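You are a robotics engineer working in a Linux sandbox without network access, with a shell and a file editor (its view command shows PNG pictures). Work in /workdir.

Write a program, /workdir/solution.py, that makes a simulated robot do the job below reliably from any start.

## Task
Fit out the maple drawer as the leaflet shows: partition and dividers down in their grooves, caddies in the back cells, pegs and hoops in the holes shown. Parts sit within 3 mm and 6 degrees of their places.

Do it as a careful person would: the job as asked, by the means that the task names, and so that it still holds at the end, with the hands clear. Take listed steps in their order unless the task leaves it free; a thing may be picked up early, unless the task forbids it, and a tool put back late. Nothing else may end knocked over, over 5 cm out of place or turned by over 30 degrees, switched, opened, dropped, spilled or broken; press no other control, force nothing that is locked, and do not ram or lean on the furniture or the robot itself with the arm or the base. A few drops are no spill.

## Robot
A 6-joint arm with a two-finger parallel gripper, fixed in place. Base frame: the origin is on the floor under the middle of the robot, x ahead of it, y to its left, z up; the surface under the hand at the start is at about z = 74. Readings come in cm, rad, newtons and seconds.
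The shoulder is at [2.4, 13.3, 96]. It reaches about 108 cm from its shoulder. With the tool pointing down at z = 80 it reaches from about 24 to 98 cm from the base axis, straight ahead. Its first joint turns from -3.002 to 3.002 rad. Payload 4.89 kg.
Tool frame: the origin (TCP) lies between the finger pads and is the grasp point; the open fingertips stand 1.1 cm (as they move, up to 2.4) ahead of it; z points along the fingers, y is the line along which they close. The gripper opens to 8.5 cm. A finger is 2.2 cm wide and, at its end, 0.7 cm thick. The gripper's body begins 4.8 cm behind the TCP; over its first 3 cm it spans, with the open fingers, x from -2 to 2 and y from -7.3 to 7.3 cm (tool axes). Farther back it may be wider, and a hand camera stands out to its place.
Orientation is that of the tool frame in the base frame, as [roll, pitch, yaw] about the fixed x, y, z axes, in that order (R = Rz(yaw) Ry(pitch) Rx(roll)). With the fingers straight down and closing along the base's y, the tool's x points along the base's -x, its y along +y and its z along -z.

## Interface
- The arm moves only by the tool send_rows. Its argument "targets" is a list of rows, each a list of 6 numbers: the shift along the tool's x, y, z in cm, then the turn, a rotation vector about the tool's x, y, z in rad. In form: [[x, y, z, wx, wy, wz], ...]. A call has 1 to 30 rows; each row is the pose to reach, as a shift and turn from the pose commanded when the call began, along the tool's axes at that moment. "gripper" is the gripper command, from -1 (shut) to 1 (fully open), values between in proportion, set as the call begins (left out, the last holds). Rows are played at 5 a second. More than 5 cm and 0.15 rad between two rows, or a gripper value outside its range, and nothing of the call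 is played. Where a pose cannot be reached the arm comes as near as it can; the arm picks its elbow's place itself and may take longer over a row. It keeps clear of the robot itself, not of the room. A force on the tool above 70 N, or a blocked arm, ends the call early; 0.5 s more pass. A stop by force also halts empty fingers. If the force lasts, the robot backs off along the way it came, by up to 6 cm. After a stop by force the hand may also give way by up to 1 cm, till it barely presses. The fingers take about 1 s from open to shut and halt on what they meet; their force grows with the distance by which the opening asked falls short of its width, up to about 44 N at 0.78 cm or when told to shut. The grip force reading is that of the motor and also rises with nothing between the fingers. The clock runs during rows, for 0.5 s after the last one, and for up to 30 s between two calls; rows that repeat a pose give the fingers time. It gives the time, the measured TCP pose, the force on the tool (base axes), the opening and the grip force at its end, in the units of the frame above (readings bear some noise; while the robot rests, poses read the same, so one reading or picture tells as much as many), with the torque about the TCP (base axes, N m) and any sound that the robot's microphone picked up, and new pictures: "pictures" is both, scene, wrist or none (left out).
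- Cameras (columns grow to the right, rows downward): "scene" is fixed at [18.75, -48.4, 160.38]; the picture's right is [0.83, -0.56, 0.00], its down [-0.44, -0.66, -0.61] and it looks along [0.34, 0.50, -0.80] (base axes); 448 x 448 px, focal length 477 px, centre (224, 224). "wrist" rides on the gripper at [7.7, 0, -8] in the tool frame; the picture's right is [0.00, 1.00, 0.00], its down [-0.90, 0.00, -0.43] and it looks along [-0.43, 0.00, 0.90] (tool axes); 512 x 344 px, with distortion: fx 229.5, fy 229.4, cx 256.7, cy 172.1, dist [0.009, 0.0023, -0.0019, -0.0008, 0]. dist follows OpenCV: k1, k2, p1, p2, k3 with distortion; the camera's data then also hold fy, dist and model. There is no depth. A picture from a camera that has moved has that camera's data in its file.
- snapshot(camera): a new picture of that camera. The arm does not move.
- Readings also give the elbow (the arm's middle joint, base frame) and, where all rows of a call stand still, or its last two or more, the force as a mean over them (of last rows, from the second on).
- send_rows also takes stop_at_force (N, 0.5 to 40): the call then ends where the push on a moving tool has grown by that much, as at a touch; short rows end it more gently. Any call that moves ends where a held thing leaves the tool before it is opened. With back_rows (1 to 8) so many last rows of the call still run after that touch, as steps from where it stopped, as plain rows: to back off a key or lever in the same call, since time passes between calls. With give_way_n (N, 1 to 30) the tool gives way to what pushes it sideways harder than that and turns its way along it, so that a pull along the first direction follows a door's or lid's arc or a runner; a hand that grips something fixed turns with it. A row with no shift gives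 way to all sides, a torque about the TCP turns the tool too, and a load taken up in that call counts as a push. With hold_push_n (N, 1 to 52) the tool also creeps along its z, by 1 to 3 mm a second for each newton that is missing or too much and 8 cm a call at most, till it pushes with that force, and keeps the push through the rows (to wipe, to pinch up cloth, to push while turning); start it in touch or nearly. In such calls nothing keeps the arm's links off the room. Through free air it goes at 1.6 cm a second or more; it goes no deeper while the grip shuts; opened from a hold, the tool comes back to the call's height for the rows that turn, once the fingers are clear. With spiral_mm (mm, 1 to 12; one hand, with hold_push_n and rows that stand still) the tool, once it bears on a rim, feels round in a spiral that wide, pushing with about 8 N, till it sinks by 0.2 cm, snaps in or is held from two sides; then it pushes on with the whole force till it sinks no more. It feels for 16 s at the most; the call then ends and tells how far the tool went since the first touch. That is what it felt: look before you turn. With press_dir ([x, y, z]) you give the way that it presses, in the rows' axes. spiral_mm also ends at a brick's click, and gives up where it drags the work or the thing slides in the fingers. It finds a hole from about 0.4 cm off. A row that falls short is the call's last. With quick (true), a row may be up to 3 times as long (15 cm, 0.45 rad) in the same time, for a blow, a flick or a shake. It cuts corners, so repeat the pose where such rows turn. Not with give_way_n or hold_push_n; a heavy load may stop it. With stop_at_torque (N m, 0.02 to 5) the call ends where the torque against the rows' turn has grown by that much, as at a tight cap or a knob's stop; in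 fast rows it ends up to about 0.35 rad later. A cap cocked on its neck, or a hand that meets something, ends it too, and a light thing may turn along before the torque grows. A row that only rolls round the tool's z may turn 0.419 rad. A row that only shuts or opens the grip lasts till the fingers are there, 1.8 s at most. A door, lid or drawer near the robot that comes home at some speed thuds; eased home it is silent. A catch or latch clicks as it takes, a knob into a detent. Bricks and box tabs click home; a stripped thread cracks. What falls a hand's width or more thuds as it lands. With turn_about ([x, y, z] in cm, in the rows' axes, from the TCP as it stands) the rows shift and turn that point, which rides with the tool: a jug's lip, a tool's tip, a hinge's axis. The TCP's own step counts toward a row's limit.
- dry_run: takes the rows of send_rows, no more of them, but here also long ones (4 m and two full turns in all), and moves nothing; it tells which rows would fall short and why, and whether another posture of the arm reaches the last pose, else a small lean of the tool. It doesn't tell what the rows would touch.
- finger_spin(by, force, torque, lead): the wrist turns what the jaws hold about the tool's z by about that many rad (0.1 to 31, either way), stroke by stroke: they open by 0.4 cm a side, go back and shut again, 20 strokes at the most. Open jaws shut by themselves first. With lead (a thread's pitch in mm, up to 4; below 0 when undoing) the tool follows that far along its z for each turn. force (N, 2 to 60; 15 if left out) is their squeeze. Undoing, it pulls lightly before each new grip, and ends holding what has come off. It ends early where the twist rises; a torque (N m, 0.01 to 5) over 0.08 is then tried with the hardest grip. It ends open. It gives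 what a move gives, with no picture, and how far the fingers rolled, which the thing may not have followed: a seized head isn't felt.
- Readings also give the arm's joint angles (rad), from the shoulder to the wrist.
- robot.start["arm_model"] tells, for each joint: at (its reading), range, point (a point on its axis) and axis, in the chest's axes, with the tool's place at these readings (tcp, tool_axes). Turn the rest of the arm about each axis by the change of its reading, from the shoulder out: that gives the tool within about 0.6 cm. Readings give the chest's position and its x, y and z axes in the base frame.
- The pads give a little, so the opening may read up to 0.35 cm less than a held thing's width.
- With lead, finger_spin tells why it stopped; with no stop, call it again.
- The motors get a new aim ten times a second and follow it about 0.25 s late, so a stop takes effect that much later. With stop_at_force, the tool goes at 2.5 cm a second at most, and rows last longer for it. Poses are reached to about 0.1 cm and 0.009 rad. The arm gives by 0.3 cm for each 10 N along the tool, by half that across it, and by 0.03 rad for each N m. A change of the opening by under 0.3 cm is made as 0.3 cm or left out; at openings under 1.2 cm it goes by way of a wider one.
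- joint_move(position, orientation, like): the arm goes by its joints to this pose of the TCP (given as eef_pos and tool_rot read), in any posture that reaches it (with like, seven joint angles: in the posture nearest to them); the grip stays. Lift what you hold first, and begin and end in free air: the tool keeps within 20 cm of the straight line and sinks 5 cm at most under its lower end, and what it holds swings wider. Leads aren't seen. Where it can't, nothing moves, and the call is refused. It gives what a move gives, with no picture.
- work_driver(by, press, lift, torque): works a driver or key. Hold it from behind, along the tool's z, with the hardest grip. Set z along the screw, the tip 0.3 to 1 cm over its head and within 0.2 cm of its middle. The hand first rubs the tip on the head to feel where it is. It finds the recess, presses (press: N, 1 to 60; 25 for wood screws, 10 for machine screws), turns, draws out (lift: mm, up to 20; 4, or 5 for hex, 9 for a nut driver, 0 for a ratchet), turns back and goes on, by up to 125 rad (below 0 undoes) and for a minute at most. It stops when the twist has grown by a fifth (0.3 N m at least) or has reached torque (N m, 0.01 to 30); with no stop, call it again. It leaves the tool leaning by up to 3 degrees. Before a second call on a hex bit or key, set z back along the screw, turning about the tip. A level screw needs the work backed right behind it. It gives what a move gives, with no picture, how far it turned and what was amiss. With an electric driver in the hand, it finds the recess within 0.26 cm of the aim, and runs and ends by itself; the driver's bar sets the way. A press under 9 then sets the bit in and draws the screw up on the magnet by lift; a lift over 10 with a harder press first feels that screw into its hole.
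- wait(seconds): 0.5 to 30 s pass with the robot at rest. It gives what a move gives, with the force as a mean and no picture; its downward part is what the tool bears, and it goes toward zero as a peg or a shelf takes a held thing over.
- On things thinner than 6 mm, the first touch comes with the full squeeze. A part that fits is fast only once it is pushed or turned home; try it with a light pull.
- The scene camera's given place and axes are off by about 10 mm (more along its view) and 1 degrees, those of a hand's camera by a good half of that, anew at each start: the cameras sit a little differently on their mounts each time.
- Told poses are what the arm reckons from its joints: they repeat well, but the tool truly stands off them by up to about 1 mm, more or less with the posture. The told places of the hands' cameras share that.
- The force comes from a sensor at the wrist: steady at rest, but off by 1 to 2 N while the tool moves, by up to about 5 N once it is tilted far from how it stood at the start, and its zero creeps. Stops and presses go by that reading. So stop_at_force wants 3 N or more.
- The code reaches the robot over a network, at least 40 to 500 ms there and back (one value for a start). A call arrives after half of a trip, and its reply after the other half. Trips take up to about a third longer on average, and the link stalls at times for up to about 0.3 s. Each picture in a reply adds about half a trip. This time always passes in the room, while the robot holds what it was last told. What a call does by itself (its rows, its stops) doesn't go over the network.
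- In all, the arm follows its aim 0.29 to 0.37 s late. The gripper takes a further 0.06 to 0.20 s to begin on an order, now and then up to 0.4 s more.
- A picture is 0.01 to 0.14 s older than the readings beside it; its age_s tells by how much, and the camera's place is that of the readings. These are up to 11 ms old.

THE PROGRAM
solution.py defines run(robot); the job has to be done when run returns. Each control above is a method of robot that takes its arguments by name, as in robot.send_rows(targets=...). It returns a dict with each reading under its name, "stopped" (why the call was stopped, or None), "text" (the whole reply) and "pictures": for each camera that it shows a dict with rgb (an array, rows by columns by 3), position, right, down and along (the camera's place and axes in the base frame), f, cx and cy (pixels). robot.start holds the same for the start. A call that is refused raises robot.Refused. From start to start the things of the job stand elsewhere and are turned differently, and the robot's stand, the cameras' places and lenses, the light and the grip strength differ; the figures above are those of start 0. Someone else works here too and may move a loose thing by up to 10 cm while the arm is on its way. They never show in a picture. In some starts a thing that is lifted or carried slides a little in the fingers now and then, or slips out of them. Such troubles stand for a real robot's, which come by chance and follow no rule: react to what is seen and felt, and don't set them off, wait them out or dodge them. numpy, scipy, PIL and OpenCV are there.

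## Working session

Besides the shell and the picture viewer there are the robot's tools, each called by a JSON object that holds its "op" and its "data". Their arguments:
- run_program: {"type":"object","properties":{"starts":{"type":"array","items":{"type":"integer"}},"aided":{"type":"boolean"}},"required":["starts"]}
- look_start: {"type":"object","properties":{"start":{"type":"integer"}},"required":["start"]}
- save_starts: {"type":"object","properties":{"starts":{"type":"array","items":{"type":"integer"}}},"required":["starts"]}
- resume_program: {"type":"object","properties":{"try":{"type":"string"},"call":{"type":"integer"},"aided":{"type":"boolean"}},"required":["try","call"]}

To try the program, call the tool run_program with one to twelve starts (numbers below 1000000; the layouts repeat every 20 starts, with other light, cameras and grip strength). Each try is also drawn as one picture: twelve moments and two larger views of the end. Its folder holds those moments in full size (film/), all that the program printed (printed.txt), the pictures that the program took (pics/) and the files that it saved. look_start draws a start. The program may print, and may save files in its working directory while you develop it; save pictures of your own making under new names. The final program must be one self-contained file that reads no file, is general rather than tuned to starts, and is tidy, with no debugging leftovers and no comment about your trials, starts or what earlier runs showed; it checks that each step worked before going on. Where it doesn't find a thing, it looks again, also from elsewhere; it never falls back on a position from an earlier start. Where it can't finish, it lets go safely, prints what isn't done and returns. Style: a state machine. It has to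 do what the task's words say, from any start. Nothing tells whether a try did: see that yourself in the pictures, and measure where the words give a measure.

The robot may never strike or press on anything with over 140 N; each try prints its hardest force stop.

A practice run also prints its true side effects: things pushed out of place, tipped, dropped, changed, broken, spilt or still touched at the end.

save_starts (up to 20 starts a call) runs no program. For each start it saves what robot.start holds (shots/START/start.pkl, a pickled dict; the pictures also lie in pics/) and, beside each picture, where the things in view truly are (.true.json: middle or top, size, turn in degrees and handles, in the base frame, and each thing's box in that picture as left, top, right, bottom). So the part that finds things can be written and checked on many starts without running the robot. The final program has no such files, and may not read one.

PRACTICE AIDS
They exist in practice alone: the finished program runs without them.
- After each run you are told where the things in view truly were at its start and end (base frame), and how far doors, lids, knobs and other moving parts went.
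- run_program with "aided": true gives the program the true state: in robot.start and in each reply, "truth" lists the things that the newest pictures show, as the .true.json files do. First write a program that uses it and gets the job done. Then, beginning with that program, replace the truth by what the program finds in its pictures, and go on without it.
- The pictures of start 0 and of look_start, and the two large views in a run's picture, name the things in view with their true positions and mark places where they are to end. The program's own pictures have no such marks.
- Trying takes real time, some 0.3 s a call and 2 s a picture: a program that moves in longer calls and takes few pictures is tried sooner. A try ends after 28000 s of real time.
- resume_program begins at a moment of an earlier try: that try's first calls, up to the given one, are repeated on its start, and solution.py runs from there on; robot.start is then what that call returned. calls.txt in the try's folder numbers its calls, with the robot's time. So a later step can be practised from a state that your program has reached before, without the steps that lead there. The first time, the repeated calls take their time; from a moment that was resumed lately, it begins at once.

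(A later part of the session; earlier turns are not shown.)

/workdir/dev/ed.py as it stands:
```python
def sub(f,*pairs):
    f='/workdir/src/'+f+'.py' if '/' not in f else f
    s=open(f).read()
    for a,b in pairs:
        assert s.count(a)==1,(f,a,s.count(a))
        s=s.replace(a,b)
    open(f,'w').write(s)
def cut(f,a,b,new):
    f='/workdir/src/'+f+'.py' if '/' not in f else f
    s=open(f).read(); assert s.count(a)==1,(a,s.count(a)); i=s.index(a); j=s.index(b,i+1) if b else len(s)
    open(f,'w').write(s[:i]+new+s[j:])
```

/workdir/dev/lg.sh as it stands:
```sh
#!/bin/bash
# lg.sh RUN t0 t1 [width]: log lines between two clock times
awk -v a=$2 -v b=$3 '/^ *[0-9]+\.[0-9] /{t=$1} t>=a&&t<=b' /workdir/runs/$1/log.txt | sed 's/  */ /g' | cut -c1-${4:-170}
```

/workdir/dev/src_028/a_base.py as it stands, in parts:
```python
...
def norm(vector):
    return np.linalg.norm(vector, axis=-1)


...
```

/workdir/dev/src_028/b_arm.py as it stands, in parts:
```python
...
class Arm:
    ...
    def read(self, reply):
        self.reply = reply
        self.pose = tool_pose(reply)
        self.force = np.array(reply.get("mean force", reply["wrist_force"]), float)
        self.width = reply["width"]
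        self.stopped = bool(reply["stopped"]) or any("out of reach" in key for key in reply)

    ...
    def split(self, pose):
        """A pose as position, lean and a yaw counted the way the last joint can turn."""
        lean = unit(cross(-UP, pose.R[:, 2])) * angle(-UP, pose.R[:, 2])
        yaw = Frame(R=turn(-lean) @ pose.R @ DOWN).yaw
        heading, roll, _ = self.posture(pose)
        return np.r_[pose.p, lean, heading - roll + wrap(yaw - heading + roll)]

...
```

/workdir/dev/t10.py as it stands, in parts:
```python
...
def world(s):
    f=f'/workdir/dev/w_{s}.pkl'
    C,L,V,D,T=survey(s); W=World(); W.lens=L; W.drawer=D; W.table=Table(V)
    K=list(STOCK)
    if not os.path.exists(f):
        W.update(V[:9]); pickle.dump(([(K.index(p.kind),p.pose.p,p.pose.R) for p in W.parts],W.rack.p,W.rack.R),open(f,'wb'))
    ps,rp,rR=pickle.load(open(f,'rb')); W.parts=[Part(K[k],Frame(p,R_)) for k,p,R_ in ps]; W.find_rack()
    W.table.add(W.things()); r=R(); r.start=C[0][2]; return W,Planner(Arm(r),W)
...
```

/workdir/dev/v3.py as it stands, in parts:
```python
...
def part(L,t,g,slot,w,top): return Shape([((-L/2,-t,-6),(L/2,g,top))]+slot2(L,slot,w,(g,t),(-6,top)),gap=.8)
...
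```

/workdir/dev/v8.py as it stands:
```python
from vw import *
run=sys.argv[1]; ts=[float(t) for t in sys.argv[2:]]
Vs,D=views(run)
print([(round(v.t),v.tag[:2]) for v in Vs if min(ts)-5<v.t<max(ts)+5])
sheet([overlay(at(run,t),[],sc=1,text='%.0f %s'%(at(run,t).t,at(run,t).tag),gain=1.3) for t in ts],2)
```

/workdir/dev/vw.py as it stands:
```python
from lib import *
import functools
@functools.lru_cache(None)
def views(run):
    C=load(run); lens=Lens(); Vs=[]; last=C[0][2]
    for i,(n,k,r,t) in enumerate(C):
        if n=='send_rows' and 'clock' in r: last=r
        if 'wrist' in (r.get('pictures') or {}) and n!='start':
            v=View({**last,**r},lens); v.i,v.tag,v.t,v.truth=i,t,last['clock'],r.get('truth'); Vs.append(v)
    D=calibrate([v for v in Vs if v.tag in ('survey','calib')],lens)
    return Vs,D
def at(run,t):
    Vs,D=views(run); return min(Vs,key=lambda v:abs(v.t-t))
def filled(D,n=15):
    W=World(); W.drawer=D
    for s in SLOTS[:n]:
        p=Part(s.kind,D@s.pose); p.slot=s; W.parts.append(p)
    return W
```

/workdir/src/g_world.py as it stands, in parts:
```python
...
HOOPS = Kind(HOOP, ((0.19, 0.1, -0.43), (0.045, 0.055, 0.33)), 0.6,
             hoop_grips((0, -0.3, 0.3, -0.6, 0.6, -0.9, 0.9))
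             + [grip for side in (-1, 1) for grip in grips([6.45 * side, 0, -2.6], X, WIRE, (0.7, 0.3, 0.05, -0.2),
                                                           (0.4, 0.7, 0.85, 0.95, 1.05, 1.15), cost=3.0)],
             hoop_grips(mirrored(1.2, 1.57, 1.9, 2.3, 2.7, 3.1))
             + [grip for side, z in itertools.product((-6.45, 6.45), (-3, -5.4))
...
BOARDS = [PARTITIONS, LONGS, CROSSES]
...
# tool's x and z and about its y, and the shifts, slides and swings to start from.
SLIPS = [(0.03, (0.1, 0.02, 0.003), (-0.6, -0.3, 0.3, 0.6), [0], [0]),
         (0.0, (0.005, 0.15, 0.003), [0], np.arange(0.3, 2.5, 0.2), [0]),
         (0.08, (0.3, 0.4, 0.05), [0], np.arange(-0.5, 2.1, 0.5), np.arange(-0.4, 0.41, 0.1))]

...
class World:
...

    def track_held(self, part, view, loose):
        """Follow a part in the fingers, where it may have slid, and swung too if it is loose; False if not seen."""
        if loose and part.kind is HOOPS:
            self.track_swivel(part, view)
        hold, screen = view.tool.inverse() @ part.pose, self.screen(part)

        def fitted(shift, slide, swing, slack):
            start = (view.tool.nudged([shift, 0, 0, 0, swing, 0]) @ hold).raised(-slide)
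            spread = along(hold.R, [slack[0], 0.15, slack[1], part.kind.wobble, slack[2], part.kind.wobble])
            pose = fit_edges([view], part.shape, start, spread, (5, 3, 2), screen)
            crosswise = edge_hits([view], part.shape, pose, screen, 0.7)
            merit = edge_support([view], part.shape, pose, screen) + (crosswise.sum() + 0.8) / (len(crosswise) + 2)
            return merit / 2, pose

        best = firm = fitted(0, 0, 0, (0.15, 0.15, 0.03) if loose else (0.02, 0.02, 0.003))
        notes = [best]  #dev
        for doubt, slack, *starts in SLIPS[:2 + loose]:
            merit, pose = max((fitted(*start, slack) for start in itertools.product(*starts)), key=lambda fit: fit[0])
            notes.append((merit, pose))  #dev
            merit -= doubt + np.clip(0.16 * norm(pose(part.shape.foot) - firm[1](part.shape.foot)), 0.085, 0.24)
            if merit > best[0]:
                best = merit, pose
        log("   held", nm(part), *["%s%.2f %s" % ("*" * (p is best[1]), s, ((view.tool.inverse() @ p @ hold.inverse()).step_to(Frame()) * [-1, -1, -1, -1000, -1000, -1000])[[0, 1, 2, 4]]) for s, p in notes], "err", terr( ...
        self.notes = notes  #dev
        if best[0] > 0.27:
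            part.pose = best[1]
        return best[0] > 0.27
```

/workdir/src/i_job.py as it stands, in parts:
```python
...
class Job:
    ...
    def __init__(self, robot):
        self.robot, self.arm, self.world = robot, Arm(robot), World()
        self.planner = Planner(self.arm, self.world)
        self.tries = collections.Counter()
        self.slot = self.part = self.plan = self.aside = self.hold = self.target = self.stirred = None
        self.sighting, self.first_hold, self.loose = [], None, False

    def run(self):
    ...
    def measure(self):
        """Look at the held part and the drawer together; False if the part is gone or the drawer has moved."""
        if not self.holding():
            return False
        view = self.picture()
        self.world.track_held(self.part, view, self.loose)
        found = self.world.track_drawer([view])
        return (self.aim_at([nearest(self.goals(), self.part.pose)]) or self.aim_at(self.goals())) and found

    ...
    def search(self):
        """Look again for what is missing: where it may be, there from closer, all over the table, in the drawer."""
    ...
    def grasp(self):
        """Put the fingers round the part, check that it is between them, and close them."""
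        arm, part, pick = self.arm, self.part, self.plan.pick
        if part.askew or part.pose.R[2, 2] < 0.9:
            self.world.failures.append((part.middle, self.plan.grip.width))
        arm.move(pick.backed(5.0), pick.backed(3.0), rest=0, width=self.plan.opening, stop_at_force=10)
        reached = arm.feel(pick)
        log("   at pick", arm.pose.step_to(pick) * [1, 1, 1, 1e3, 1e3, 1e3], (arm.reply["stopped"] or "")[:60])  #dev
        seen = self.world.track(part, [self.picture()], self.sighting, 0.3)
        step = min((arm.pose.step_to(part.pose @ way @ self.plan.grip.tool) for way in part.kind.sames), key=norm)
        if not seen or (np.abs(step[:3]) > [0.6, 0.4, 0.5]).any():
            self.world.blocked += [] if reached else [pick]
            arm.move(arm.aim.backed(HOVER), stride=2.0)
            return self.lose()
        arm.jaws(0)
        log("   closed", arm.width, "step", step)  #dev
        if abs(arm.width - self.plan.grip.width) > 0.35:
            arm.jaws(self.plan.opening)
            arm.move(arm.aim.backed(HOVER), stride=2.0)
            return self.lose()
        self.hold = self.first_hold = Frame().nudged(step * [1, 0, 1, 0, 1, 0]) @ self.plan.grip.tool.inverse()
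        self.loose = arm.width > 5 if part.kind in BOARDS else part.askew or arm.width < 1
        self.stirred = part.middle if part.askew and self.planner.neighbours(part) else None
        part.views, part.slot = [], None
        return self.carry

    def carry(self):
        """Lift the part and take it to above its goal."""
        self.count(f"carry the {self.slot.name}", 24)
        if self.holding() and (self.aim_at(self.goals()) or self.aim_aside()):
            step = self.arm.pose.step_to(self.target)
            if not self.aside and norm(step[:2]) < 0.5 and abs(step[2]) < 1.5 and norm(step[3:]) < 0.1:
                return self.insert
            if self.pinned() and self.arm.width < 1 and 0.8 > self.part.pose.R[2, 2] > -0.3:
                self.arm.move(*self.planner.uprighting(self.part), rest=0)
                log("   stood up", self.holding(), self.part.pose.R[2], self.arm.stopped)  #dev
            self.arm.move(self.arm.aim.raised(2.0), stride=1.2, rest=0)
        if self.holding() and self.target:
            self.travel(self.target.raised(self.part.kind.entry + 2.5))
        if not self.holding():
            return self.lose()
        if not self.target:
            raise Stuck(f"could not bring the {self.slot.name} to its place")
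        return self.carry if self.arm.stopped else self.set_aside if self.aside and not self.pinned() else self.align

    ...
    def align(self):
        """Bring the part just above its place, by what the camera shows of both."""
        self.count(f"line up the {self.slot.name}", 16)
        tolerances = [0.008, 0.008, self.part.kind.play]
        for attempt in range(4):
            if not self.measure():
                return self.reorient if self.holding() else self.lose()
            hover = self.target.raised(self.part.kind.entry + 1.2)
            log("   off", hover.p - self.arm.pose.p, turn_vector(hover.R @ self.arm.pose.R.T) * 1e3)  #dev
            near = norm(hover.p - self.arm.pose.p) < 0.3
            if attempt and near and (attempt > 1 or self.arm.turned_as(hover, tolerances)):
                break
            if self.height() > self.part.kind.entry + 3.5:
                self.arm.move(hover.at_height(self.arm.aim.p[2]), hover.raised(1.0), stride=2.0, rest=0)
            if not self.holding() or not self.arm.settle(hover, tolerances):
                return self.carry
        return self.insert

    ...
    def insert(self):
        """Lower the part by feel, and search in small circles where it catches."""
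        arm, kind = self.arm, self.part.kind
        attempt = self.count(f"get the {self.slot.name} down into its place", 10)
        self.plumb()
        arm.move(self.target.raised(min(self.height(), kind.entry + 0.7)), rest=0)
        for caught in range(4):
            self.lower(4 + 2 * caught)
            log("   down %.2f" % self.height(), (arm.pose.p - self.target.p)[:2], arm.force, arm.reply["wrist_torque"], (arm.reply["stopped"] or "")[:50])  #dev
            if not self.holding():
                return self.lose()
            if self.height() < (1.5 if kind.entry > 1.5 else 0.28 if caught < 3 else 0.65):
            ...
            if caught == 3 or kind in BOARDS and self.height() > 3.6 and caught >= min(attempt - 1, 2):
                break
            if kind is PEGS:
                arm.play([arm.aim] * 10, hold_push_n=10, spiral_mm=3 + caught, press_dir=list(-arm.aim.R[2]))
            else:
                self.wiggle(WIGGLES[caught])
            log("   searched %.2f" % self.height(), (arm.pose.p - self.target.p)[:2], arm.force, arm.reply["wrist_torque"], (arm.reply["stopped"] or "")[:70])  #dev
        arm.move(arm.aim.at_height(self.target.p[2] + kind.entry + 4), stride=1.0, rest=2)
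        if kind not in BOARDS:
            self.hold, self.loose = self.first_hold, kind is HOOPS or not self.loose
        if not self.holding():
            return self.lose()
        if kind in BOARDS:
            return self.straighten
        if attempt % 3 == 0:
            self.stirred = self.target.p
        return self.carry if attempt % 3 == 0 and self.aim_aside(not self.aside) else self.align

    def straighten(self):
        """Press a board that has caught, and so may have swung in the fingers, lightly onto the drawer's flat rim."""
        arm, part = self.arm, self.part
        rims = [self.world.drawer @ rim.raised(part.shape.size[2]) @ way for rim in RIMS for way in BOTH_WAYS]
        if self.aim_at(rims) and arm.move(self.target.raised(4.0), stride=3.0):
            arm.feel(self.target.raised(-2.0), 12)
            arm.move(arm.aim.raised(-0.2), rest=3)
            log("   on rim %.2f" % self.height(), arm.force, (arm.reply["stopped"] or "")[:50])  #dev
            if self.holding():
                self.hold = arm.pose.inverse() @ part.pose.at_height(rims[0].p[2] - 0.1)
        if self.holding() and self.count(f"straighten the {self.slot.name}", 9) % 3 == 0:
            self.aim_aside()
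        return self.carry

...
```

```bash
cd /workdir/dev; export OMP_NUM_THREADS=1 OPENBLAS_NUM_THREADS=1; python v8.py 028_start204 177.9 180.5 182.5 199.3; cd ..; for d in 028_start197 028_start199 028_start206 028_start208; do echo == $d; grep -B12 -A1 "straighten cross" runs/$d/log.txt | grep "held\|down\|search\|align\|straighten" | sed 's/  */ /g' | cut -c1-130; done
```

```text
[(178, 'al'), (182, 'al'), (184, 'al'), (199, 'al'), (202, 'al')]
== 028_start197
 251.7 align cross divider [50.74 18.25 89.53] w 0.79
 held cross 0.48 [-0. 0.05 0. -0.01] *0.79 [0.33 0.04 0. 0.06] 0.48 [0. 0.04 0.26 0.19] err [0. 0. 0.]
 held cross 0.53 [-0. 0.01 0. -0. ] *0.83 [-0.36 0.01 0. -0.03] 0.50 [-0. 0.01 0.26 0.13] err [0. 0. 0.]
 held cross *0.82 [-0.01 -0.04 0. 0.01] 0.80 [ 0.4 -0.04 -0. 0.11] 0.84 [-0. -0.05 0.26 0.16] err [0. 0. 0.]
 down 5.64 [-0.01 0.01] [-0.4 0.5 -0.5] [-0.06, -0.06, -0.01] stopped in row 10: the force on the tool changed b
 263.1 straighten cross divider [50.83 18.2 90.96] w 0.79
== 028_start199
 204.6 align cross divider [56.79 18.81 89.45] w 0.8
 held cross *0.82 [-0. 0.01 0. -0.01] 0.63 [0.6 0.01 0. 0.02] 0.84 [0. 0.02 0.11 0.62] err [0. 0. 0.]
 held cross 0.50 [ 0. 0.03 -0. 0.24] *0.67 [0.6 0.04 0. 0.14] 0.49 [-0. 0.05 0.22 0.26] err [0. 0. 0.]
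 held cross *0.65 [-0. -0.04 0. 0.11] 0.67 [ 0.3 -0.04 0. 0.12] 0.66 [-0. -0.03 0.21 0.29] err [0. 0. 0.]
 down 5.95 [ 0.03 -0.04] [-0.8 -0.1 -0.3] [0.0, -0.1, 0.0] stopped in row 9: the force on the tool changed by
 217.2 straighten cross divider [56.81 19.35 90.88] w 0.8
== 028_start206
 256.5 align cross divider [56.92 17.83 89.47] w 0.8
 held cross *0.52 [ 0. -0.03 0. -0.17] 0.53 [-0.3 -0.04 0. -0.16] 0.74 [ 0.01 -0.07 1.47 -0.1 ] err [0. 0. 0.]
 held cross 0.51 [ 0. 0. 0. -0.16] *0.83 [ 0.21 -0. 0. -0.23] 0.77 [ 0. -0.02 0.85 0.02] err [0. 0. 0.]
 down 5.82 [-0.03 0. ] [-0.3 0.1 -0.6] [-0.01, -0.04, 0.01] stopped in row 10: the force on the tool changed b
 266.3 straighten cross divider [56.85 18. 90.91] w 0.8
== 028_start208
 199.6 align cross divider [66.15 -3.46 89.49] w 0.79
 held cross *0.70 [-0.01 -0.02 0. -0.64] 0.48 [ 0.3 -0.02 0. -0.27] 0.68 [ 0. -0.03 0.13 0.2 ] err [0. 0. 0.]
 held cross 0.37 [ 0. 0.03 0. -0.14] *0.50 [ 0.29 0.02 0. -0.07] 0.39 [ 0. -0.12 1.02 -0.25] err [0. 0. 0.]
 down 5.66 [ 0. -0.] [0. 0.1 0.3] [0.01, 0.04, 0.01] stopped in row 10: the force on the tool changed b
 207.3 straighten cross divider [66.11 -3.72 90.97] w 0.79
```

View /workdir/dev/t.png

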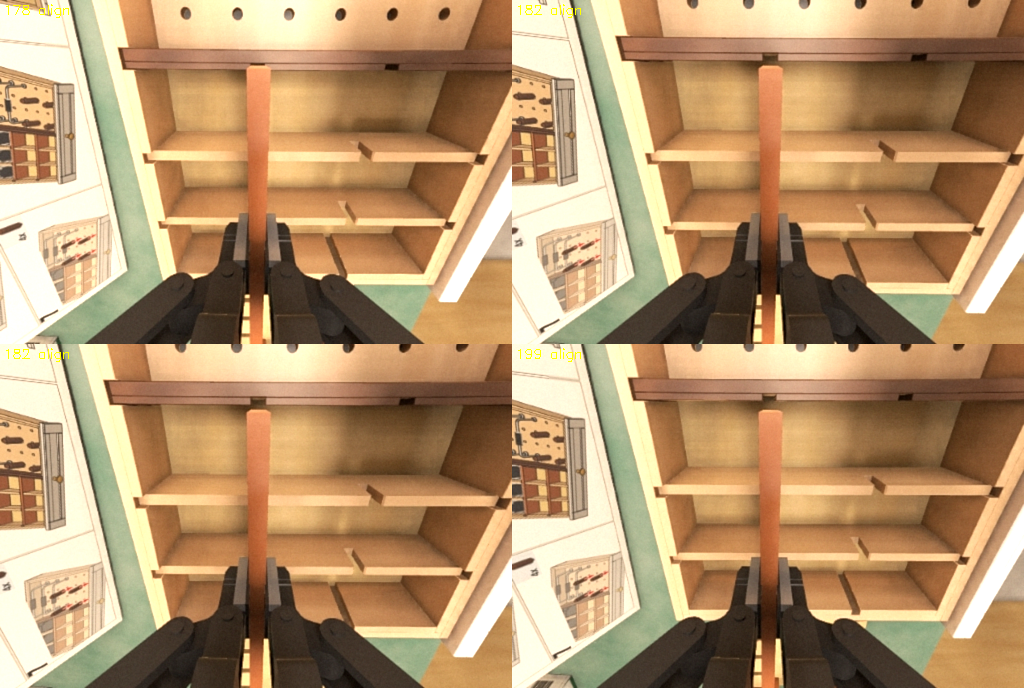

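```bash
cd /workdir/dev; cat > st9.py <<'E'
import re,glob,numpy as np,collections
np.set_printoptions(precision=2,suppress=True,linewidth=200)
C=collections.defaultdict(lambda:[0,0]); ex=collections.defaultdict(list)
for f in sorted(sum([glob.glob('/workdir/runs/%s_*/log.txt'%b) for b in('019','022','025','028','023','026')],[])):
    first=False
    for line in open(f):
        m=re.match(r' *(\d+\.\d) (\w+)',line)
        if m:
            st=m[2]; t=m[1]
            if st=='grasp': first=True; tot=np.zeros(4); kind=None
        m=re.match(r' *held (\w+) (.*) err',line)
        if m and first and st=='align':
            kind=m[1]; c=re.search(r'\*\S+ \[(.*?)\]',m[2]); tot+=np.array(c[1].split(),float)
        m=re.match(r' *down (\S+)',line)
        if m and first and kind:
            first=False; ok=float(m[1])<(1.5 if kind not in('hoop','peg') else .28)
            k=(kind,'x' if abs(tot[0])>.13 else '', 'z' if tot[2]>.13 else ''); C[k][0]+=1; C[k][1]+=not ok
            if k[1] or not ok: ex[kind].append('%s@%s %s%s'%(f[14:17]+f[23:26],t,tot[[0,2]],'' if ok else ' CAUGHT '+m[1]))
for k in sorted(C): print(k,C[k])
for k in('partition','long','cross'): print(k,*ex[k],sep='\n  ')
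E
python st9.py
```

```text
('caddy', '', '') [145, 4]
('caddy', '', 'z') [12, 1]
('caddy', 'x', '') [3, 1]
('caddy', 'x', 'z') [2, 2]
('cross', '', '') [71, 24]
('cross', '', 'z') [36, 22]
('cross', 'x', '') [14, 13]
('cross', 'x', 'z') [8, 6]
('hoop', '', '') [186, 66]
('hoop', '', 'z') [11, 7]
('hoop', 'x', '') [4, 3]
('hoop', 'x', 'z') [3, 3]
('long', '', '') [101, 7]
('long', '', 'z') [16, 1]
('long', 'x', 'z') [2, 0]
('partition', '', '') [62, 6]
('partition', '', 'z') [3, 0]
('peg', '', '') [217, 45]
('peg', '', 'z') [10, 5]
('peg', 'x', '') [5, 3]
('peg', 'x', 'z') [21, 10]
partition
  022151@94.7 [-0.07  0.11] CAUGHT 5.77
  022152@93.5 [0. 0.] CAUGHT 5.87
  022156@112.3 [-0.01  0.  ] CAUGHT 5.94
  022157@110.4 [0. 0.] CAUGHT 2.40
  022161@100.1 [0. 0.] CAUGHT 5.11
  022161@219.8 [0. 0.] CAUGHT 5.98
long
  019130@124.9 [0.01 0.  ] CAUGHT 6.00
  019133@121.5 [0.06 0.  ] CAUGHT 6.06
  022152@173.9 [-0.14  0.2 ]
  022156@250.3 [-0.01 -0.01] CAUGHT 5.94
  023167@1484.2 [-0.19  0.14]
  023168@202.7 [-0.01  0.1 ] CAUGHT 5.79
  023168@328.8 [0.   0.07] CAUGHT 5.78
  023168@454.6 [0. 0.] CAUGHT 5.87
  023168@579.7 [0.   1.99] CAUGHT 5.82
  028197@128.3 [0. 0.] CAUGHT 6.05
cross
  019124@176.9 [0.02 0.  ] CAUGHT 2.63
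  019125@247.6 [0.21 0.  ] CAUGHT 5.32
  019125@349.9 [0.25 0.  ] CAUGHT 3.13
  019125@544.8 [-0.16  0.36] CAUGHT 2.36
  019127@182.9 [-0.02  0.  ] CAUGHT 2.54
  019128@189.5 [0.15 0.  ]
  019129@208.2 [0.02 0.  ] CAUGHT 2.75
  019129@242.5 [0.2  1.27]
  019130@206.4 [0.14 0.  ] CAUGHT 5.31
  019132@188.5 [0.02 0.  ] CAUGHT 2.76
  019135@190.7 [0.39 1.91]
  022150@345.5 [-0.21  0.19] CAUGHT 2.30
  022151@200.9 [-0.04  0.26] CAUGHT 2.29
  022152@201.5 [0.07 0.36] CAUGHT 2.36
  022153@257.8 [0.07 0.37] CAUGHT 2.28
  022153@296.1 [0.19 0.76] CAUGHT 1.89
  022154@248.9 [0.09 0.21] CAUGHT 2.47
  022156@308.7 [-0.02  0.24] CAUGHT 2.32
  022156@496.2 [-0.16  0.37] CAUGHT 2.37
  022157@224.1 [0. 0.] CAUGHT 2.68
  022158@185.5 [0.07 0.32] CAUGHT 2.32
  022159@173.6 [0.07 0.42] CAUGHT 4.80
  022160@197.3 [0.02 0.36] CAUGHT 2.16
  022161@372.6 [0.25 0.34] CAUGHT 5.69
  022161@488.2 [0.05 0.18] CAUGHT 5.16
  023163@236.0 [0.   0.23] CAUGHT 4.61
  023163@359.2 [0.02 0.  ] CAUGHT 4.80
  023163@511.1 [-0.2  0. ] CAUGHT 6.05
  023163@639.6 [0. 0.] CAUGHT 4.98
  023167@312.1 [0.   0.34] CAUGHT 5.07
  023167@431.9 [0.01 0.  ] CAUGHT 5.00
  023167@568.6 [0.02 0.38] CAUGHT 4.50
  023167@700.7 [0.01 0.61] CAUGHT 5.41
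  023168@623.4 [-0.02  0.  ] CAUGHT 5.82
  023168@752.3 [-0.01  1.74] CAUGHT 5.74
  023168@881.4 [-0.02  0.13] CAUGHT 5.82
  023168@1045.0 [0.   0.15] CAUGHT 5.83
  025176@214.0 [0.23 0.  ] CAUGHT 2.72
  025179@222.6 [0.01 0.  ] CAUGHT 5.74
  025179@294.0 [-0.01  0.34] CAUGHT 5.33
  025180@173.1 [0. 0.] CAUGHT 2.69
  025183@186.2 [0. 0.] CAUGHT 5.82
  025184@189.5 [-0.15  0.  ] CAUGHT 2.74
  025185@212.6 [0.22 0.32] CAUGHT 2.38
  025186@185.8 [0.   0.67] CAUGHT 1.95
  025186@223.6 [-0.08  0.  ] CAUGHT 5.79
  025187@179.1 [0.   0.24] CAUGHT 2.32
  026189@228.6 [0.04 0.  ] CAUGHT 2.57
  026190@212.4 [0.02 0.87] CAUGHT 4.85
  026191@190.7 [0. 0.] CAUGHT 2.55
  026192@191.1 [0.02 0.  ] CAUGHT 2.63
  026193@213.0 [0.02 0.31] CAUGHT 2.38
  028197@216.0 [-0.01  0.26] CAUGHT 2.25
  028197@256.7 [-0.04  0.  ] CAUGHT 5.64
  028199@210.6 [0.6 0. ] CAUGHT 5.95
  028200@173.5 [-0.01  0.  ] CAUGHT 2.63
  028201@188.1 [0.01 0.  ] CAUGHT 2.55
  028202@222.7 [-0.02  0.  ] CAUGHT 2.64
  028203@211.7 [0.01 0.43] CAUGHT 2.19
  028204@184.0 [0.7 0. ] CAUGHT 5.85
  028204@334.9 [0.53 0.  ] CAUGHT 3.38
  028204@498.2 [0.18 0.  ] CAUGHT 5.58
  028204@543.0 [0.69 0.  ] CAUGHT 5.92
  028204@693.4 [0. 0.] CAUGHT 2.58
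  028205@191.8 [0.02 0.  ] CAUGHT 2.60
  028206@215.1 [0.01 0.  ] CAUGHT 2.57
  028206@258.9 [0.21 0.  ] CAUGHT 5.82
  028208@201.2 [0.28 0.  ] CAUGHT 5.66
```

```bash
cd /workdir; dev/lg.sh 019_start135 178 200 150 | grep -v "drawer e"; echo; dev/lg.sh 019_start129 228 252 150 | grep -v "drawer e"; echo;  dev/lg.sh 028_start197 240 300 150 | grep -v "drawer e"; echo;  dev/lg.sh 025_start183 180 225 150 | grep -v "drawer e"; cat src/b_arm.py | sed -n 1,122p
```

```text
 180.7 carry cross divider [61.25 58.67 80.37] w 0.81
 186.7 align cross divider [66.84 28.77 89.52] w 0.81
 held cross *0.65 [ 0.08 -0.02 -0. 0.12] 0.34 [ 0.61 -0.02 0. 0.01] 0.52 [-0.01 0.02 2.25 -0.01] err [0. 0. 0.]
 off [-0.1 0.06 -1.42] [ 5.19 -5.26 2.96]
 held cross 0.52 [-0.02 -0.03 0. -0.01] 0.61 [ 0.18 -0.03 0. -0.11] *0.82 [0.14 0.02 1.91 0.26] err [0. 0. 0.]
 off [ 0.02 -0.02 1.61] [2.06 0.54 1.28]
 held cross 0.69 [0.02 0.01 0. 0.18] *0.79 [0.17 0.01 0. 0.03] 0.72 [ 0.06 0.01 0.47 -0.5 ] err [0. 0. 0.]
 off [-0.01 0.19 0.07] [-1.75 -1.71 3.86]
 190.7 insert cross divider [66.79 28.95 89.95] w 0.81
 down 0.30 [ 0.02 -0.03] [-0.4 -0.6 0. ] [-0.06, -0.02, 0.01] stopped in row 15: the force on the tool changed b
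 196.2 centre cross divider [66.81 29.09 83.02] w 0.81
 196.2 release cross divider [66.81 29.09 83.02] w 0.81
 sits cross sup 0.93 col 0.54 [ 0.06 -0.03 -0.04]

 231.9 carry cross divider [61.19 52.94 80.42] w 0.79
 237.6 align cross divider [58.03 18.06 89.51] w 0.79
 held cross 0.52 [ 0. -0.06 -0. 0.06] 0.43 [ 0.6 -0.06 -0. 0.07] *0.68 [ 0.1 -0.02 0.7 0.14] err [0. 0. 0.]
 off [ 0.05 0.1 -0.7 ] [2.63 3.59 3.35]
 held cross 0.62 [ 0.04 0.06 -0. 0.09] 0.43 [0.6 0.06 0. 0.04] *0.85 [ 0.11 -0. 0.57 0.08] err [0. 0. 0.]
 off [0.04 0.09 0.53] [-1.36 -3.56 1.93]
 held cross *0.81 [-0.01 0.01 0. -0.04] 0.63 [ 0.6 0.03 0. -0.04] 0.86 [0.1 0.01 0.81 0.24] err [0. 0. 0.]
 off [-0.01 -0.02 -0.01] [-1.42 -3.56 2.1 ]
 242.5 insert cross divider [58.1 18.27 89.39] w 0.79
 down 0.61 [0.04 0.04] [-0.3 0.1 0.1] [-0.08, -0.04, -0.03] stopped in row 15: the force on the tool changed b
 247.3 centre cross divider [58.16 18.28 82.69] w 0.79
 247.3 release cross divider [58.16 18.28 82.69] w 0.79
 sits cross sup 0.91 col 0.45 [-0.02 -0.01 -0.02]
 251.2 choose cross divider [58.1 18.2 90.19] w 1.82
 chose direct [ 1. 0. 0. 1. 36.23] [ 50.12 -16.43 77.66] [-0. -0. 1.] True err [0. 0. 0.]
 251.2 approach caddy [58.1 18.2 90.19] w 1.82
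 plan cost 0.30 grip [0. 0. 0.38] lean 0.00 open 3.2 roll -2.22
 track caddy sup 0.68 n 315 step [0.06 0.01 0. ] 0.004 err [0. 0. 0.]

 246.3 carry cross divider [51.16 52.92 80.38] w 0.79
 251.7 align cross divider [50.74 18.25 89.53] w 0.79
 held cross 0.48 [-0. 0.05 0. -0.01] *0.79 [0.33 0.04 0. 0.06] 0.48 [0. 0.04 0.26 0.19] err [0. 0. 0.]
 off [ 0.14 0.32 -1.4 ] [-2.05 0.64 3.72]
 held cross 0.53 [-0. 0.01 0. -0. ] *0.83 [-0.36 0.01 0. -0.03] 0.50 [-0. 0.01 0.26 0.13] err [0. 0. 0.]
 off [ 0.01 -0.4 -0.04] [ 3.9 -0.65 -2.99]
 held cross *0.82 [-0.01 -0.04 0. 0.01] 0.80 [ 0.4 -0.04 -0. 0.11] 0.84 [-0. -0.05 0.26 0.16] err [0. 0. 0.]
 off [ 0.02 -0.04 -0.02] [ 3.92 -0.65 -2.36]
 256.7 insert cross divider [50.86 18.22 88.15] w 0.79
 down 5.64 [-0.01 0.01] [-0.4 0.5 -0.5] [-0.06, -0.06, -0.01] stopped in row 10: the force on the tool changed b
 263.1 straighten cross divider [50.83 18.2 90.96] w 0.79
 on rim 0.06 [-1.31 0.28 4.7 ] 
 269.9 carry cross divider [68.37 8.11 86.97] w 0.79
 273.7 align cross divider [50.87 18.16 89.64] w 0.79
 held cross *0.83 [-0.01 0.01 -0. 0.11] 0.81 [ 0.33 0.01 -0. 0.15] 0.80 [0. 0. 0.26 0.09] err [0. 0. 0.]
 off [ 0.01 0.02 -1.35] [-1.03 -3.57 -0.23]
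 held cross *0.85 [ 0.01 -0.01 -0. 0.15] 0.81 [ 0.42 -0.01 -0. 0.19] 0.84 [ 0. -0.02 0.24 0.15] err [0. 0. 0.]
 off [-0.01 -0.01 0.02] [-0.87 -3.57 -0.49]
 275.3 insert cross divider [50.87 18.18 88.27] w 0.79
 down -0.22 [0.01 0.03] [-0.4 0.3 0.1] [-0.05, -0.08, 0.0] stopped in row 14: the force on the tool changed b
 282.9 centre cross divider [50.89 18.2 80.77] w 0.79
 282.9 release cross divider [50.89 18.2 80.77] w 0.79
 sits cross sup 0.87 col 0.82 [ 0.03 -0.01 0.02]
 286.7 choose cross divider [50.98 18.18 88.27] w 1.76
 chose 0
 chose 1 [ 37.36 -24.69 77.68] [-0. -0. 1.] True [ 38.03 -34.18 77.68] [ 0. -0. 1.] True [ 60.79 -41.1 77.69] [-0. 0. 1.] True
 286.7 approach caddy [50.98 18.18 88.27] w 1.76
 plan cost 0.31 grip [0. 0. 0.38] lean 0.00 open 3.2 roll -2.27
 track caddy sup 0.67 col 0.93 n 316 step [ 0.03 -0.02 -0.01] 0.010 err [0. 0. 0.]
 292.0 grasp caddy [ 37.34 -24.71 88.29] w 3.17
 at pick [-0.04 0.02 0.01 5.9 -1.29 1.01] 
 track caddy sup 0.71 col 0.94 n 270 step [-0. -0. -0.02] 0.003 err [0. 0. 0.]
 closed 1.19 step [-0.04 0.02 0.03 0.01 -0. 0. ]
 298.8 carry caddy [ 37.39 -24.75 81.8 ] w 1.19

 184.4 align cross divider [60.78 17.79 89.43] w 0.79
 held cross *0.49 [ 0. 0.08 0. -0.02] 0.57 [ 0.6 0.07 0. -0.03] 0.49 [0. 0.06 0.23 0.19] err [0. 0. 0.]
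 off [ 0.05 0.02 -1.34] [-3.02 -3.6 3.13]
 held cross *0.51 [ 0. -0.03 0. 0. ] 0.61 [ 0.6 -0.03 0. -0.03] 0.52 [ 0. -0.05 0.39 0.2 ] err [0. 0. 0.]
 off [ 0.01 -0.02 0.04] [-3.03 -3.61 2.99]
 186.2 insert cross divider [60.8 17.84 88.06] w 0.79
 down 5.82 [-0.04 0.03] [0.6 0.6 0.4] [-0.02, 0.06, 0.03] stopped in row 10: the force on the tool changed b
 192.4 straighten cross divider [60.8 17.84 90.9 ] w 0.79
 on rim 0.10 [-0.28 0.01 5. ] 
 198.9 carry cross divider [69.7 8.11 86.98] w 0.79
 202.5 align cross divider [60.77 17.81 89.55] w 0.79
 held cross *0.51 [-0. -0.01 -0. 0.16] 0.60 [ 0.6 -0.01 -0. 0.16] 0.50 [-0. -0.02 0.19 0.2 ] err [0. 0. 0.]
 off [ 0.04 0.01 -1.25] [ 2.1 -0.42 -5.82]
 held cross *0.49 [-0. 0.03 -0. 0.13] 0.60 [ 0.6 0.03 -0. 0.1 ] 0.51 [0. 0.02 0.2 0.14] err [0. 0. 0.]
 off [-0.01 -0. 0.07] [-0.81 5.55 3.33]
 204.3 insert cross divider [60.8 17.8 88.23] w 0.79
 down 5.65 [0.03 0.02] [0.5 0.5 1.2] [-0.04, 0.03, 0.01] stopped in row 10: the force on the tool changed b
 searched 5.50 [-0.01 0.03] [0. 1.8 0.1] [0.05, 0.1, -0.04] 
 down 2.52 [0.02 0.06] [0.8 0.3 0.4] [-0.01, 0.07, 0.01] stopped in row 8: the force on the tool changed by
 searched 2.36 [-0.04 0.04] [ 0.4 2.4 -0.7] [0.13, 0.04, -0.06] 
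 down -0.23 [0.01 0.02] [1. 0.8 0.2] [-0.01, 0.07, 0.05] stopped in row 7: the force on the tool changed by
 223.4 centre cross divider [60.76 17.81 80.77] w 0.79
 223.4 release cross divider [60.76 17.81 80.77] w 0.79
 sits cross sup 0.90 col 0.68 [-0.19 0.03 -0.02]

# ------------------------------------------------------------------------------ the arm

JAW_WIDTHS = [0.0, 0.84, 1.71, 3.04, 4.25, 6.45, 8.53]
JAW_ORDERS = [-1.0, -0.8, -0.6, -0.3, 0.0, 0.5, 1.0]
CAMERA_ON_TOOL = np.array([7.7, 0.0, -8.0])
WRIST_TO_TCP, WRIST_LINK, SIDE_OFFSET, ARM_SPAN = 24.2, 10.0, 13.4, 81.6
ROLL_LIMIT = 3.05


def tip_reach(width):
    """How far the fingertips stand ahead of the TCP at this opening."""
    return 2.4 - 1.3 * (width / 8.5) ** 2.2


def tool_pose(reply):
    return Frame(reply["eef_pos"], Rotation.from_euler("xyz", reply["tool_rot"]).as_matrix())


class Arm:
    """Moves the tool through poses given in the base frame."""

    def __init__(self, robot):
        self.robot = robot
        self.shoulder = np.add(robot.start["chest position"], robot.start["arm_model"]["point"][0])
        self.read(robot.start)
        self.aim = self.pose

    def read(self, reply):
        self.reply = reply
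        self.pose = tool_pose(reply)
        self.force = np.array(reply.get("mean force", reply["wrist_force"]), float)
        self.width = reply["width"]
        self.stopped = bool(reply["stopped"]) or any("out of reach" in key for key in reply)

    def links(self, pose):
        """The wrist's middle, and the directions of its short link and of its offset to the side."""
        wrist = pose.p - WRIST_TO_TCP * pose.R[:, 2]
        x, y, _ = wrist - self.shoulder
        heading = np.arctan2(y, x) - np.arcsin(SIDE_OFFSET / max(np.hypot(x, y), 14.0))
        side = np.array([-np.sin(heading), np.cos(heading), 0.0])
        return wrist, unit(cross(side, pose.R[:, 2])), side

    def wrist_points(self, pose):
        wrist, link, side = self.links(pose)
        return wrist + np.cumsum([0 * link, WRIST_LINK * link, -SIDE_OFFSET * side], 0)

    def posture(self, pose):
        """The first joint's angle, the last joint's angle and the reach to spare at a pose."""
        wrist, link, side = self.links(pose)
        roll = np.arctan2(cross(link, pose.R[:, 0]) @ pose.R[:, 2], link @ pose.R[:, 0])
        span = norm(wrist + WRIST_LINK * link - SIDE_OFFSET * side - self.shoulder)
        return np.arctan2(-side[0], side[1]), roll, min(ARM_SPAN - span, span - 17.0)

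    def reaches(self, pose, spare):
        _, roll, reach = self.posture(pose)
        return reach > spare and abs(roll) < ROLL_LIMIT - 0.1 * min(spare, 0.7)

    def drawn_in(self, pose):
        """The pose, moved toward the shoulder as far as it takes to reach it."""
        inward = unit((self.shoulder - pose.p) * [1, 1, 0])
        poses = (pose.shifted(inward * way) for way in range(30))
        return next((other for other in poses if self.posture(other)[2] > 0.7), pose)

    def split(self, pose):
        """A pose as position, lean and a yaw counted the way the last joint can turn."""
        lean = unit(cross(-UP, pose.R[:, 2])) * angle(-UP, pose.R[:, 2])
        yaw = Frame(R=turn(-lean) @ pose.R @ DOWN).yaw
        heading, roll, _ = self.posture(pose)
        return np.r_[pose.p, lean, heading - roll + wrap(yaw - heading + roll)]

    def between(self, start, end, stride, swing):
        a, b = self.split(start), self.split(end)
        count = max(norm(b[:3] - a[:3]) / stride, (norm(b[3:6] - a[3:6]) + abs(b[6] - a[6])) / swing)
        count = max(1, int(np.ceil(count)))
        steps = [a + (b - a) * (k + 1) / count for k in range(count)]
        return [Frame(s[:3], turn(s[3:6]) @ spin(s[6]) @ DOWN) for s in steps]

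    def play(self, poses, **options):
        """Send one call. Rows count from the robot's own aim, which is followed by where the tool comes to rest."""
        rows = [[float(value) for value in self.aim.step_to(pose)] for pose in poses]
        self.read(self.robot.send_rows(targets=rows, **options))
        self.aim = self.pose if self.stopped or "hold_push_n" in options else poses[-1]
        if rows[-2:-1] == rows[-1:]:
            self.aim = self.aim.nudged(0.3 * self.aim.step_to(self.pose))
        return not self.stopped

    def move(self, *waypoints, stride=4.5, swing=0.13, rest=1, width=None, **options):
        """Go through the waypoints on straight lines; False if the arm was stopped on the way."""
        poses, start = [], self.aim
        for waypoint in waypoints:
            poses += self.between(start, waypoint, stride, swing)
            start = waypoint
        poses += [start] * rest
        if width is not None:
            options["gripper"] = float(np.interp(width, JAW_WIDTHS, JAW_ORDERS))
        while poses:
            count = 1
            while count < min(30, len(poses)) and norm(self.aim.step_to(poses[count])[3:]) < 2.0:
                count += 1
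            batch, poses = poses[:count], poses[count:]
            if not self.play(batch, **options):
                return False
        return True

    def feel(self, pose, force=5.0, stride=0.5):
        """Go slowly toward a pose; False if something was touched first."""
        return self.move(pose, stride=stride, stop_at_force=force)

    def jaws(self, width):
        return self.move(rest=3, width=width)

    def turned_as(self, pose, tolerances):
        return bool((np.abs(turn_vector(pose.R @ self.pose.R.T)) < tolerances).all())

    def settle(self, pose, tolerances):
        """Go to a pose till the tool's turn is right. The motors ignore tiny turns, so it swings in anew each time."""
        self.move(pose, stride=2.5, rest=2)
        for _ in range(3):
            if not self.stopped and not self.turned_as(pose, tolerances):
                self.move(pose @ Frame(R=turn(RANDOM.normal(size=3) * 0.012)), pose, rest=2)
        return not self.stopped
```

```bash
cd /workdir/dev; python - <<'E'
exec(open('ed.py').read())
sub('g_world',('''SLIPS = [(0.03, (0.1, 0.02, 0.003), (-0.6, -0.3, 0.3, 0.6), [0], [0]),
         (0.0, (0.005, 0.15, 0.003), [0], np.arange(0.3, 2.5, 0.2), [0]),
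''','''SLIPS = [(0.0, (0.005, 0.15, 0.003), [0], np.arange(0.3, 2.5, 0.2), [0]),
         (0.03, (0.1, 0.02, 0.003), (-0.6, -0.3, 0.3, 0.6), [0], [0]),
'''),
('''    def track_held(self, part, view, loose):
        """Follow a part in the fingers, where it may have slid, and swung too if it is loose; False if not seen."""
''','''    def track_held(self, part, view, loose, shifted=False):
        """Follow a part in the fingers; False if it is not seen.

        It may always have slid down, sideways too if it is said to have shifted, and a loose one may also have swung.
        """
'''),
('''SLIPS[:2 + loose]''','''SLIPS[:3 if loose else 2 if shifted else 1]'''))
sub('i_job',('''        self.sighting, self.first_hold, self.loose = [], None, False
''','''        self.sighting, self.first_hold, self.loose, self.catches = [], None, False, 0
'''),
('''        self.world.track_held(self.part, view, self.loose)
''','''        shifted = self.catches % 2 or norm(self.hold.p - self.first_hold.p) > 0.6
        self.world.track_held(self.part, view, self.loose, shifted)
'''),
('''        part.views, part.slot = [], None
''','''        part.views, part.slot, self.catches = [], None, 0
'''),
('''        if kind not in BOARDS:
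            self.hold, self.loose = self.first_hold, kind is HOOPS or not self.loose
''','''        self.hold, self.catches = self.first_hold, self.catches + 1
        if kind not in BOARDS:
            self.loose = kind is HOOPS or not self.loose
'''),
('''down into its place", 10)''','''down into its place", 13)'''),
('''straighten the {self.slot.name}", 9)''','''straighten the {self.slot.name}", 12)'''),
('''line up the {self.slot.name}", 16)''','''line up the {self.slot.name}", 20)'''),
('''carry the {self.slot.name}", 24)''','''carry the {self.slot.name}", 30)'''))
E
cd ..; awk 'length>120 && !/#dev$/' src/*.py; dev/lg.sh 028_start204 1040 1200 150 | grep -v "drawer e\|sits\| or \|pin " | head -70
```

```text
1044.5 align peg [63.18 1.36 87.73] w 1.96
 held peg 0.24 [-0. 0.01 0. -0.1 ] 0.68 [-0.27 0.01 -0.04 0.8 ] *0.68 [-0.07 0.01 -0.17 -0.3 ] err [0. 0. 0.]
 off [-0.01 -0.01 -2.78] [ 0.62 -7.48 3.92]
 held peg *0.54 [-0. -0.01 -0. -0.01] 0.48 [-0.15 -0.02 -0.01 0.24] 0.44 [ 0.01 -0.01 0.07 -0.05] err [0. 0. 0.]
 off [-0.02 -0.02 -0.02] [-3.38 1.53 3.56]
1047.2 insert peg [63.17 1.37 84.97] w 1.96
 down 0.79 [-0.02 -0.01] [-0.5 1.4 -0.3] [-0.1, -0.05, -0.01] stopped in row 9: the force on the tool changed by
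 searched -0.26 [-0.04 -0.08] [-0.68 2.34 7.2 ] [0.21, -0.16, 0.03] 
 down -0.25 [-0.08 -0.08] [-0.3 0.7 1. ] [-0.07, 0.02, -0.01] stopped in row 2: the force on the tool changed by
1072.4 carry peg [63.06 1.24 87.7 ] w 1.96
1093.8 set_aside peg [58.61 54.88 92.7 ] w 1.96
 held peg *0.65 [-0.25 0.06 -0.31 -1.54] 0.48 [-0.61 0.03 -0. 0.12] 0.32 [ 0.1 0.05 0.43 -0.14] 0.68 [-0.44 0.06 -0.22 33.8 ] err [0. 0. 0.]
 held peg *0.65 [-0. -0.02 -0.02 6.72] 0.69 [-0.03 -0.01 -0.03 0.96] 0.66 [-0. -0.02 -0. 0.32] 0.67 [-0.12 -0.02 0.05 25.62] err [0. 0. 0.]
 aside -0.04 [0. 0. 1.] [0.1 0.6 1. ] stopped in row 8: the force on the tool changed by
 track peg sup 0.86 col 0.46 n 284 step [-0.13 -0.07 0.02] 0.004 err [0. 0. 0.]
1123.2 choose peg [63.41 54.06 99.55] w 2.85
1123.2 review peg [63.41 54.06 99.55] w 2.85
1140.8 choose peg [ 66.68 3.91 104.81] w 2.85
 chose 0
 chose 1 [ 63.96 -47.03 77.62] [-0. -0. 1.] True [58.91 54.95 77.63] [ 0. -0. 1.] True
1140.8 approach peg [ 66.68 3.91 104.81] w 2.85
 plan cost 1.39 grip [0. 0. 0.25] lean 0.00 open 3.9699999999999998 roll 0.95
 track peg sup 0.86 col 0.89 n 94 step [-0.03 -0.01 -0. ] 0.000 err [0. 0. 0.]
1148.4 grasp peg [ 63.88 -47.03 88.35] w 3.96
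 at pick [-0. 0.06 0.01 1.58 0.92 -3.67] 
 track peg sup 0.86 col 0.69 n 90 step [-0.01 -0. -0.01] 0.001 err [0. 0. 0.]
 closed 2.0 step [-0.01 0.06 0.02 0. 0. -0. ]
1155.4 carry peg [ 63.87 -47.03 81.77] w 2.0
1160.7 align peg [63.52 1.35 91.66] w 2.0
 held peg 0.61 [0.01 0.03 0.01 0.27] 0.73 [ 0.09 0.02 -0.01 -0.58] *0.74 [-0. 0.03 0.08 -0.39] err [0. 0. 0.]
 off [-0.02 -0.03 -6.4 ] [ 1.51 -1.99 3.89]
 held peg *0.60 [-0. 0.01 -0. 0.1 ] 0.60 [-0.06 0.01 0.01 0.56] 0.60 [-0. 0.01 0.04 -0.23] err [0. 0. 0.]
 off [ 0.07 -0.01 -0.05] [ 1.45 -2.09 3.47]
1163.8 insert peg [63.47 1.32 85.31] w 2.0
 down 0.80 [-0.01 0.02] [0.7 0.9 0. ] [-0.14, 0.12, 0.0] stopped in row 9: the force on the tool changed by
 searched -0.34 [-0.04 0.17] [0.2 1.08 7.52] [-0.23, 0.27, 0.0] 
 down -0.34 [-0.04 0.17] [-0.9 -3.6 12.2] [-0.24, 0.26, 0.01] 
1188.8 align peg [63.45 1.59 87.68] w 1.96
 held peg *0.67 [-0.09 -0.05 -0.1 -7.8 ] 0.64 [-0.2 -0.05 0. 0.3 ] 0.43 [-0. -0.06 -0.1 -0.34] 0.64 [ 0.05 -0.06 -0.25 -19.56] err [0. 0. 0.]
 off [-0.01 -0.18 -2.6 ] [ -1.54 5.41 -10.19]
 held peg *0.57 [-0.01 0.02 -0.02 4.72] 0.48 [-0.12 0.02 0.01 0.51] 0.47 [ 0. 0.01 0.07 -0.33] 0.59 [-0.13 0.02 0.1 18.39] err [0. 0. 0.]
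 off [ 0.02 -0.11 0.21] [-1.48 -2.29 15.88]
1191.7 insert peg [63.44 1.49 84.85] w 1.96
 down 0.75 [-0.01 0.09] [ 0.3 -0.1 0.1] [-0.16, 0.11, -0.01] stopped in row 8: the force on the tool changed by
 searched -0.34 [-0.04 -0.06] [ 0.91 -0.9 7.33] [-0.06, -0.01, -0.01] 
 down -0.34 [-0.03 -0.06] [ 3.8 1.9 11.3] [-0.03, 0.12, -0.03] 
```

```bash
cd /workdir; for d in runs/028_* runs/025_* runs/022_*; do awk -v d=$(basename $d) '/^ *[0-9]+\.[0-9] /{t=$1; st=$2; nm=$3; if(st=="grasp"){n=0} if(st=="insert"){n++; s=""} if(st=="centre"&&(n>1||k>2)) printf "%s:%d(%s n%d k%d) ",d,t,nm,n,k; if(st=="insert")k=0} / down /{k++}' $d/log.txt; done | fold -w 200; echo
```

```text
028_start197:157(long n2 k1) 028_start197:282(cross n2 k1) 028_start198:467(hoop n2 k1) 028_start199:243(cross n2 k1) 028_start200:407(hoop n4 k1) 028_start202:465(hoop n2 k2) 028_start203:418(hoop n1
 k3) 028_start204:517(cross n1 k3) 028_start204:848(hoop n1 k4) 028_start204:925(hoop n1 k3) 028_start204:1214(peg n2 k2) 028_start206:289(cross n2 k1) 028_start208:232(cross n2 k2) 025_start178:432(h
oop n2 k1) 025_start179:265(cross n2 k3) 025_start179:327(cross n2 k1) 025_start179:525(hoop n1 k4) 025_start179:577(hoop n1 k4) 025_start180:496(hoop n4 k4) 025_start182:395(hoop n1 k3) 025_start183:
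223(cross n2 k3) 025_start183:452(hoop n3 k3) 025_start185:234(cross n1 k3) 025_start186:249(cross n2 k1) 022_start151:126(partition n2 k2) 022_start151:505(peg n1 k4) 022_start152:120(partition n2 k1
) 022_start153:753(peg n3 k1) 022_start156:148(partition n2 k1) 022_start156:281(long n2 k1) 022_start156:659(hoop n1 k3) 022_start156:736(hoop n2 k3) 022_start156:807(hoop n2 k2) 022_start157:238(cro
ss n1 k3) 022_start158:538(hoop n1 k3) 022_start158:582(hoop n1 k3) 022_start159:221(cross n3 k1) 022_start161:291(partition n3 k2) 022_start161:521(cross n2 k1) 
```

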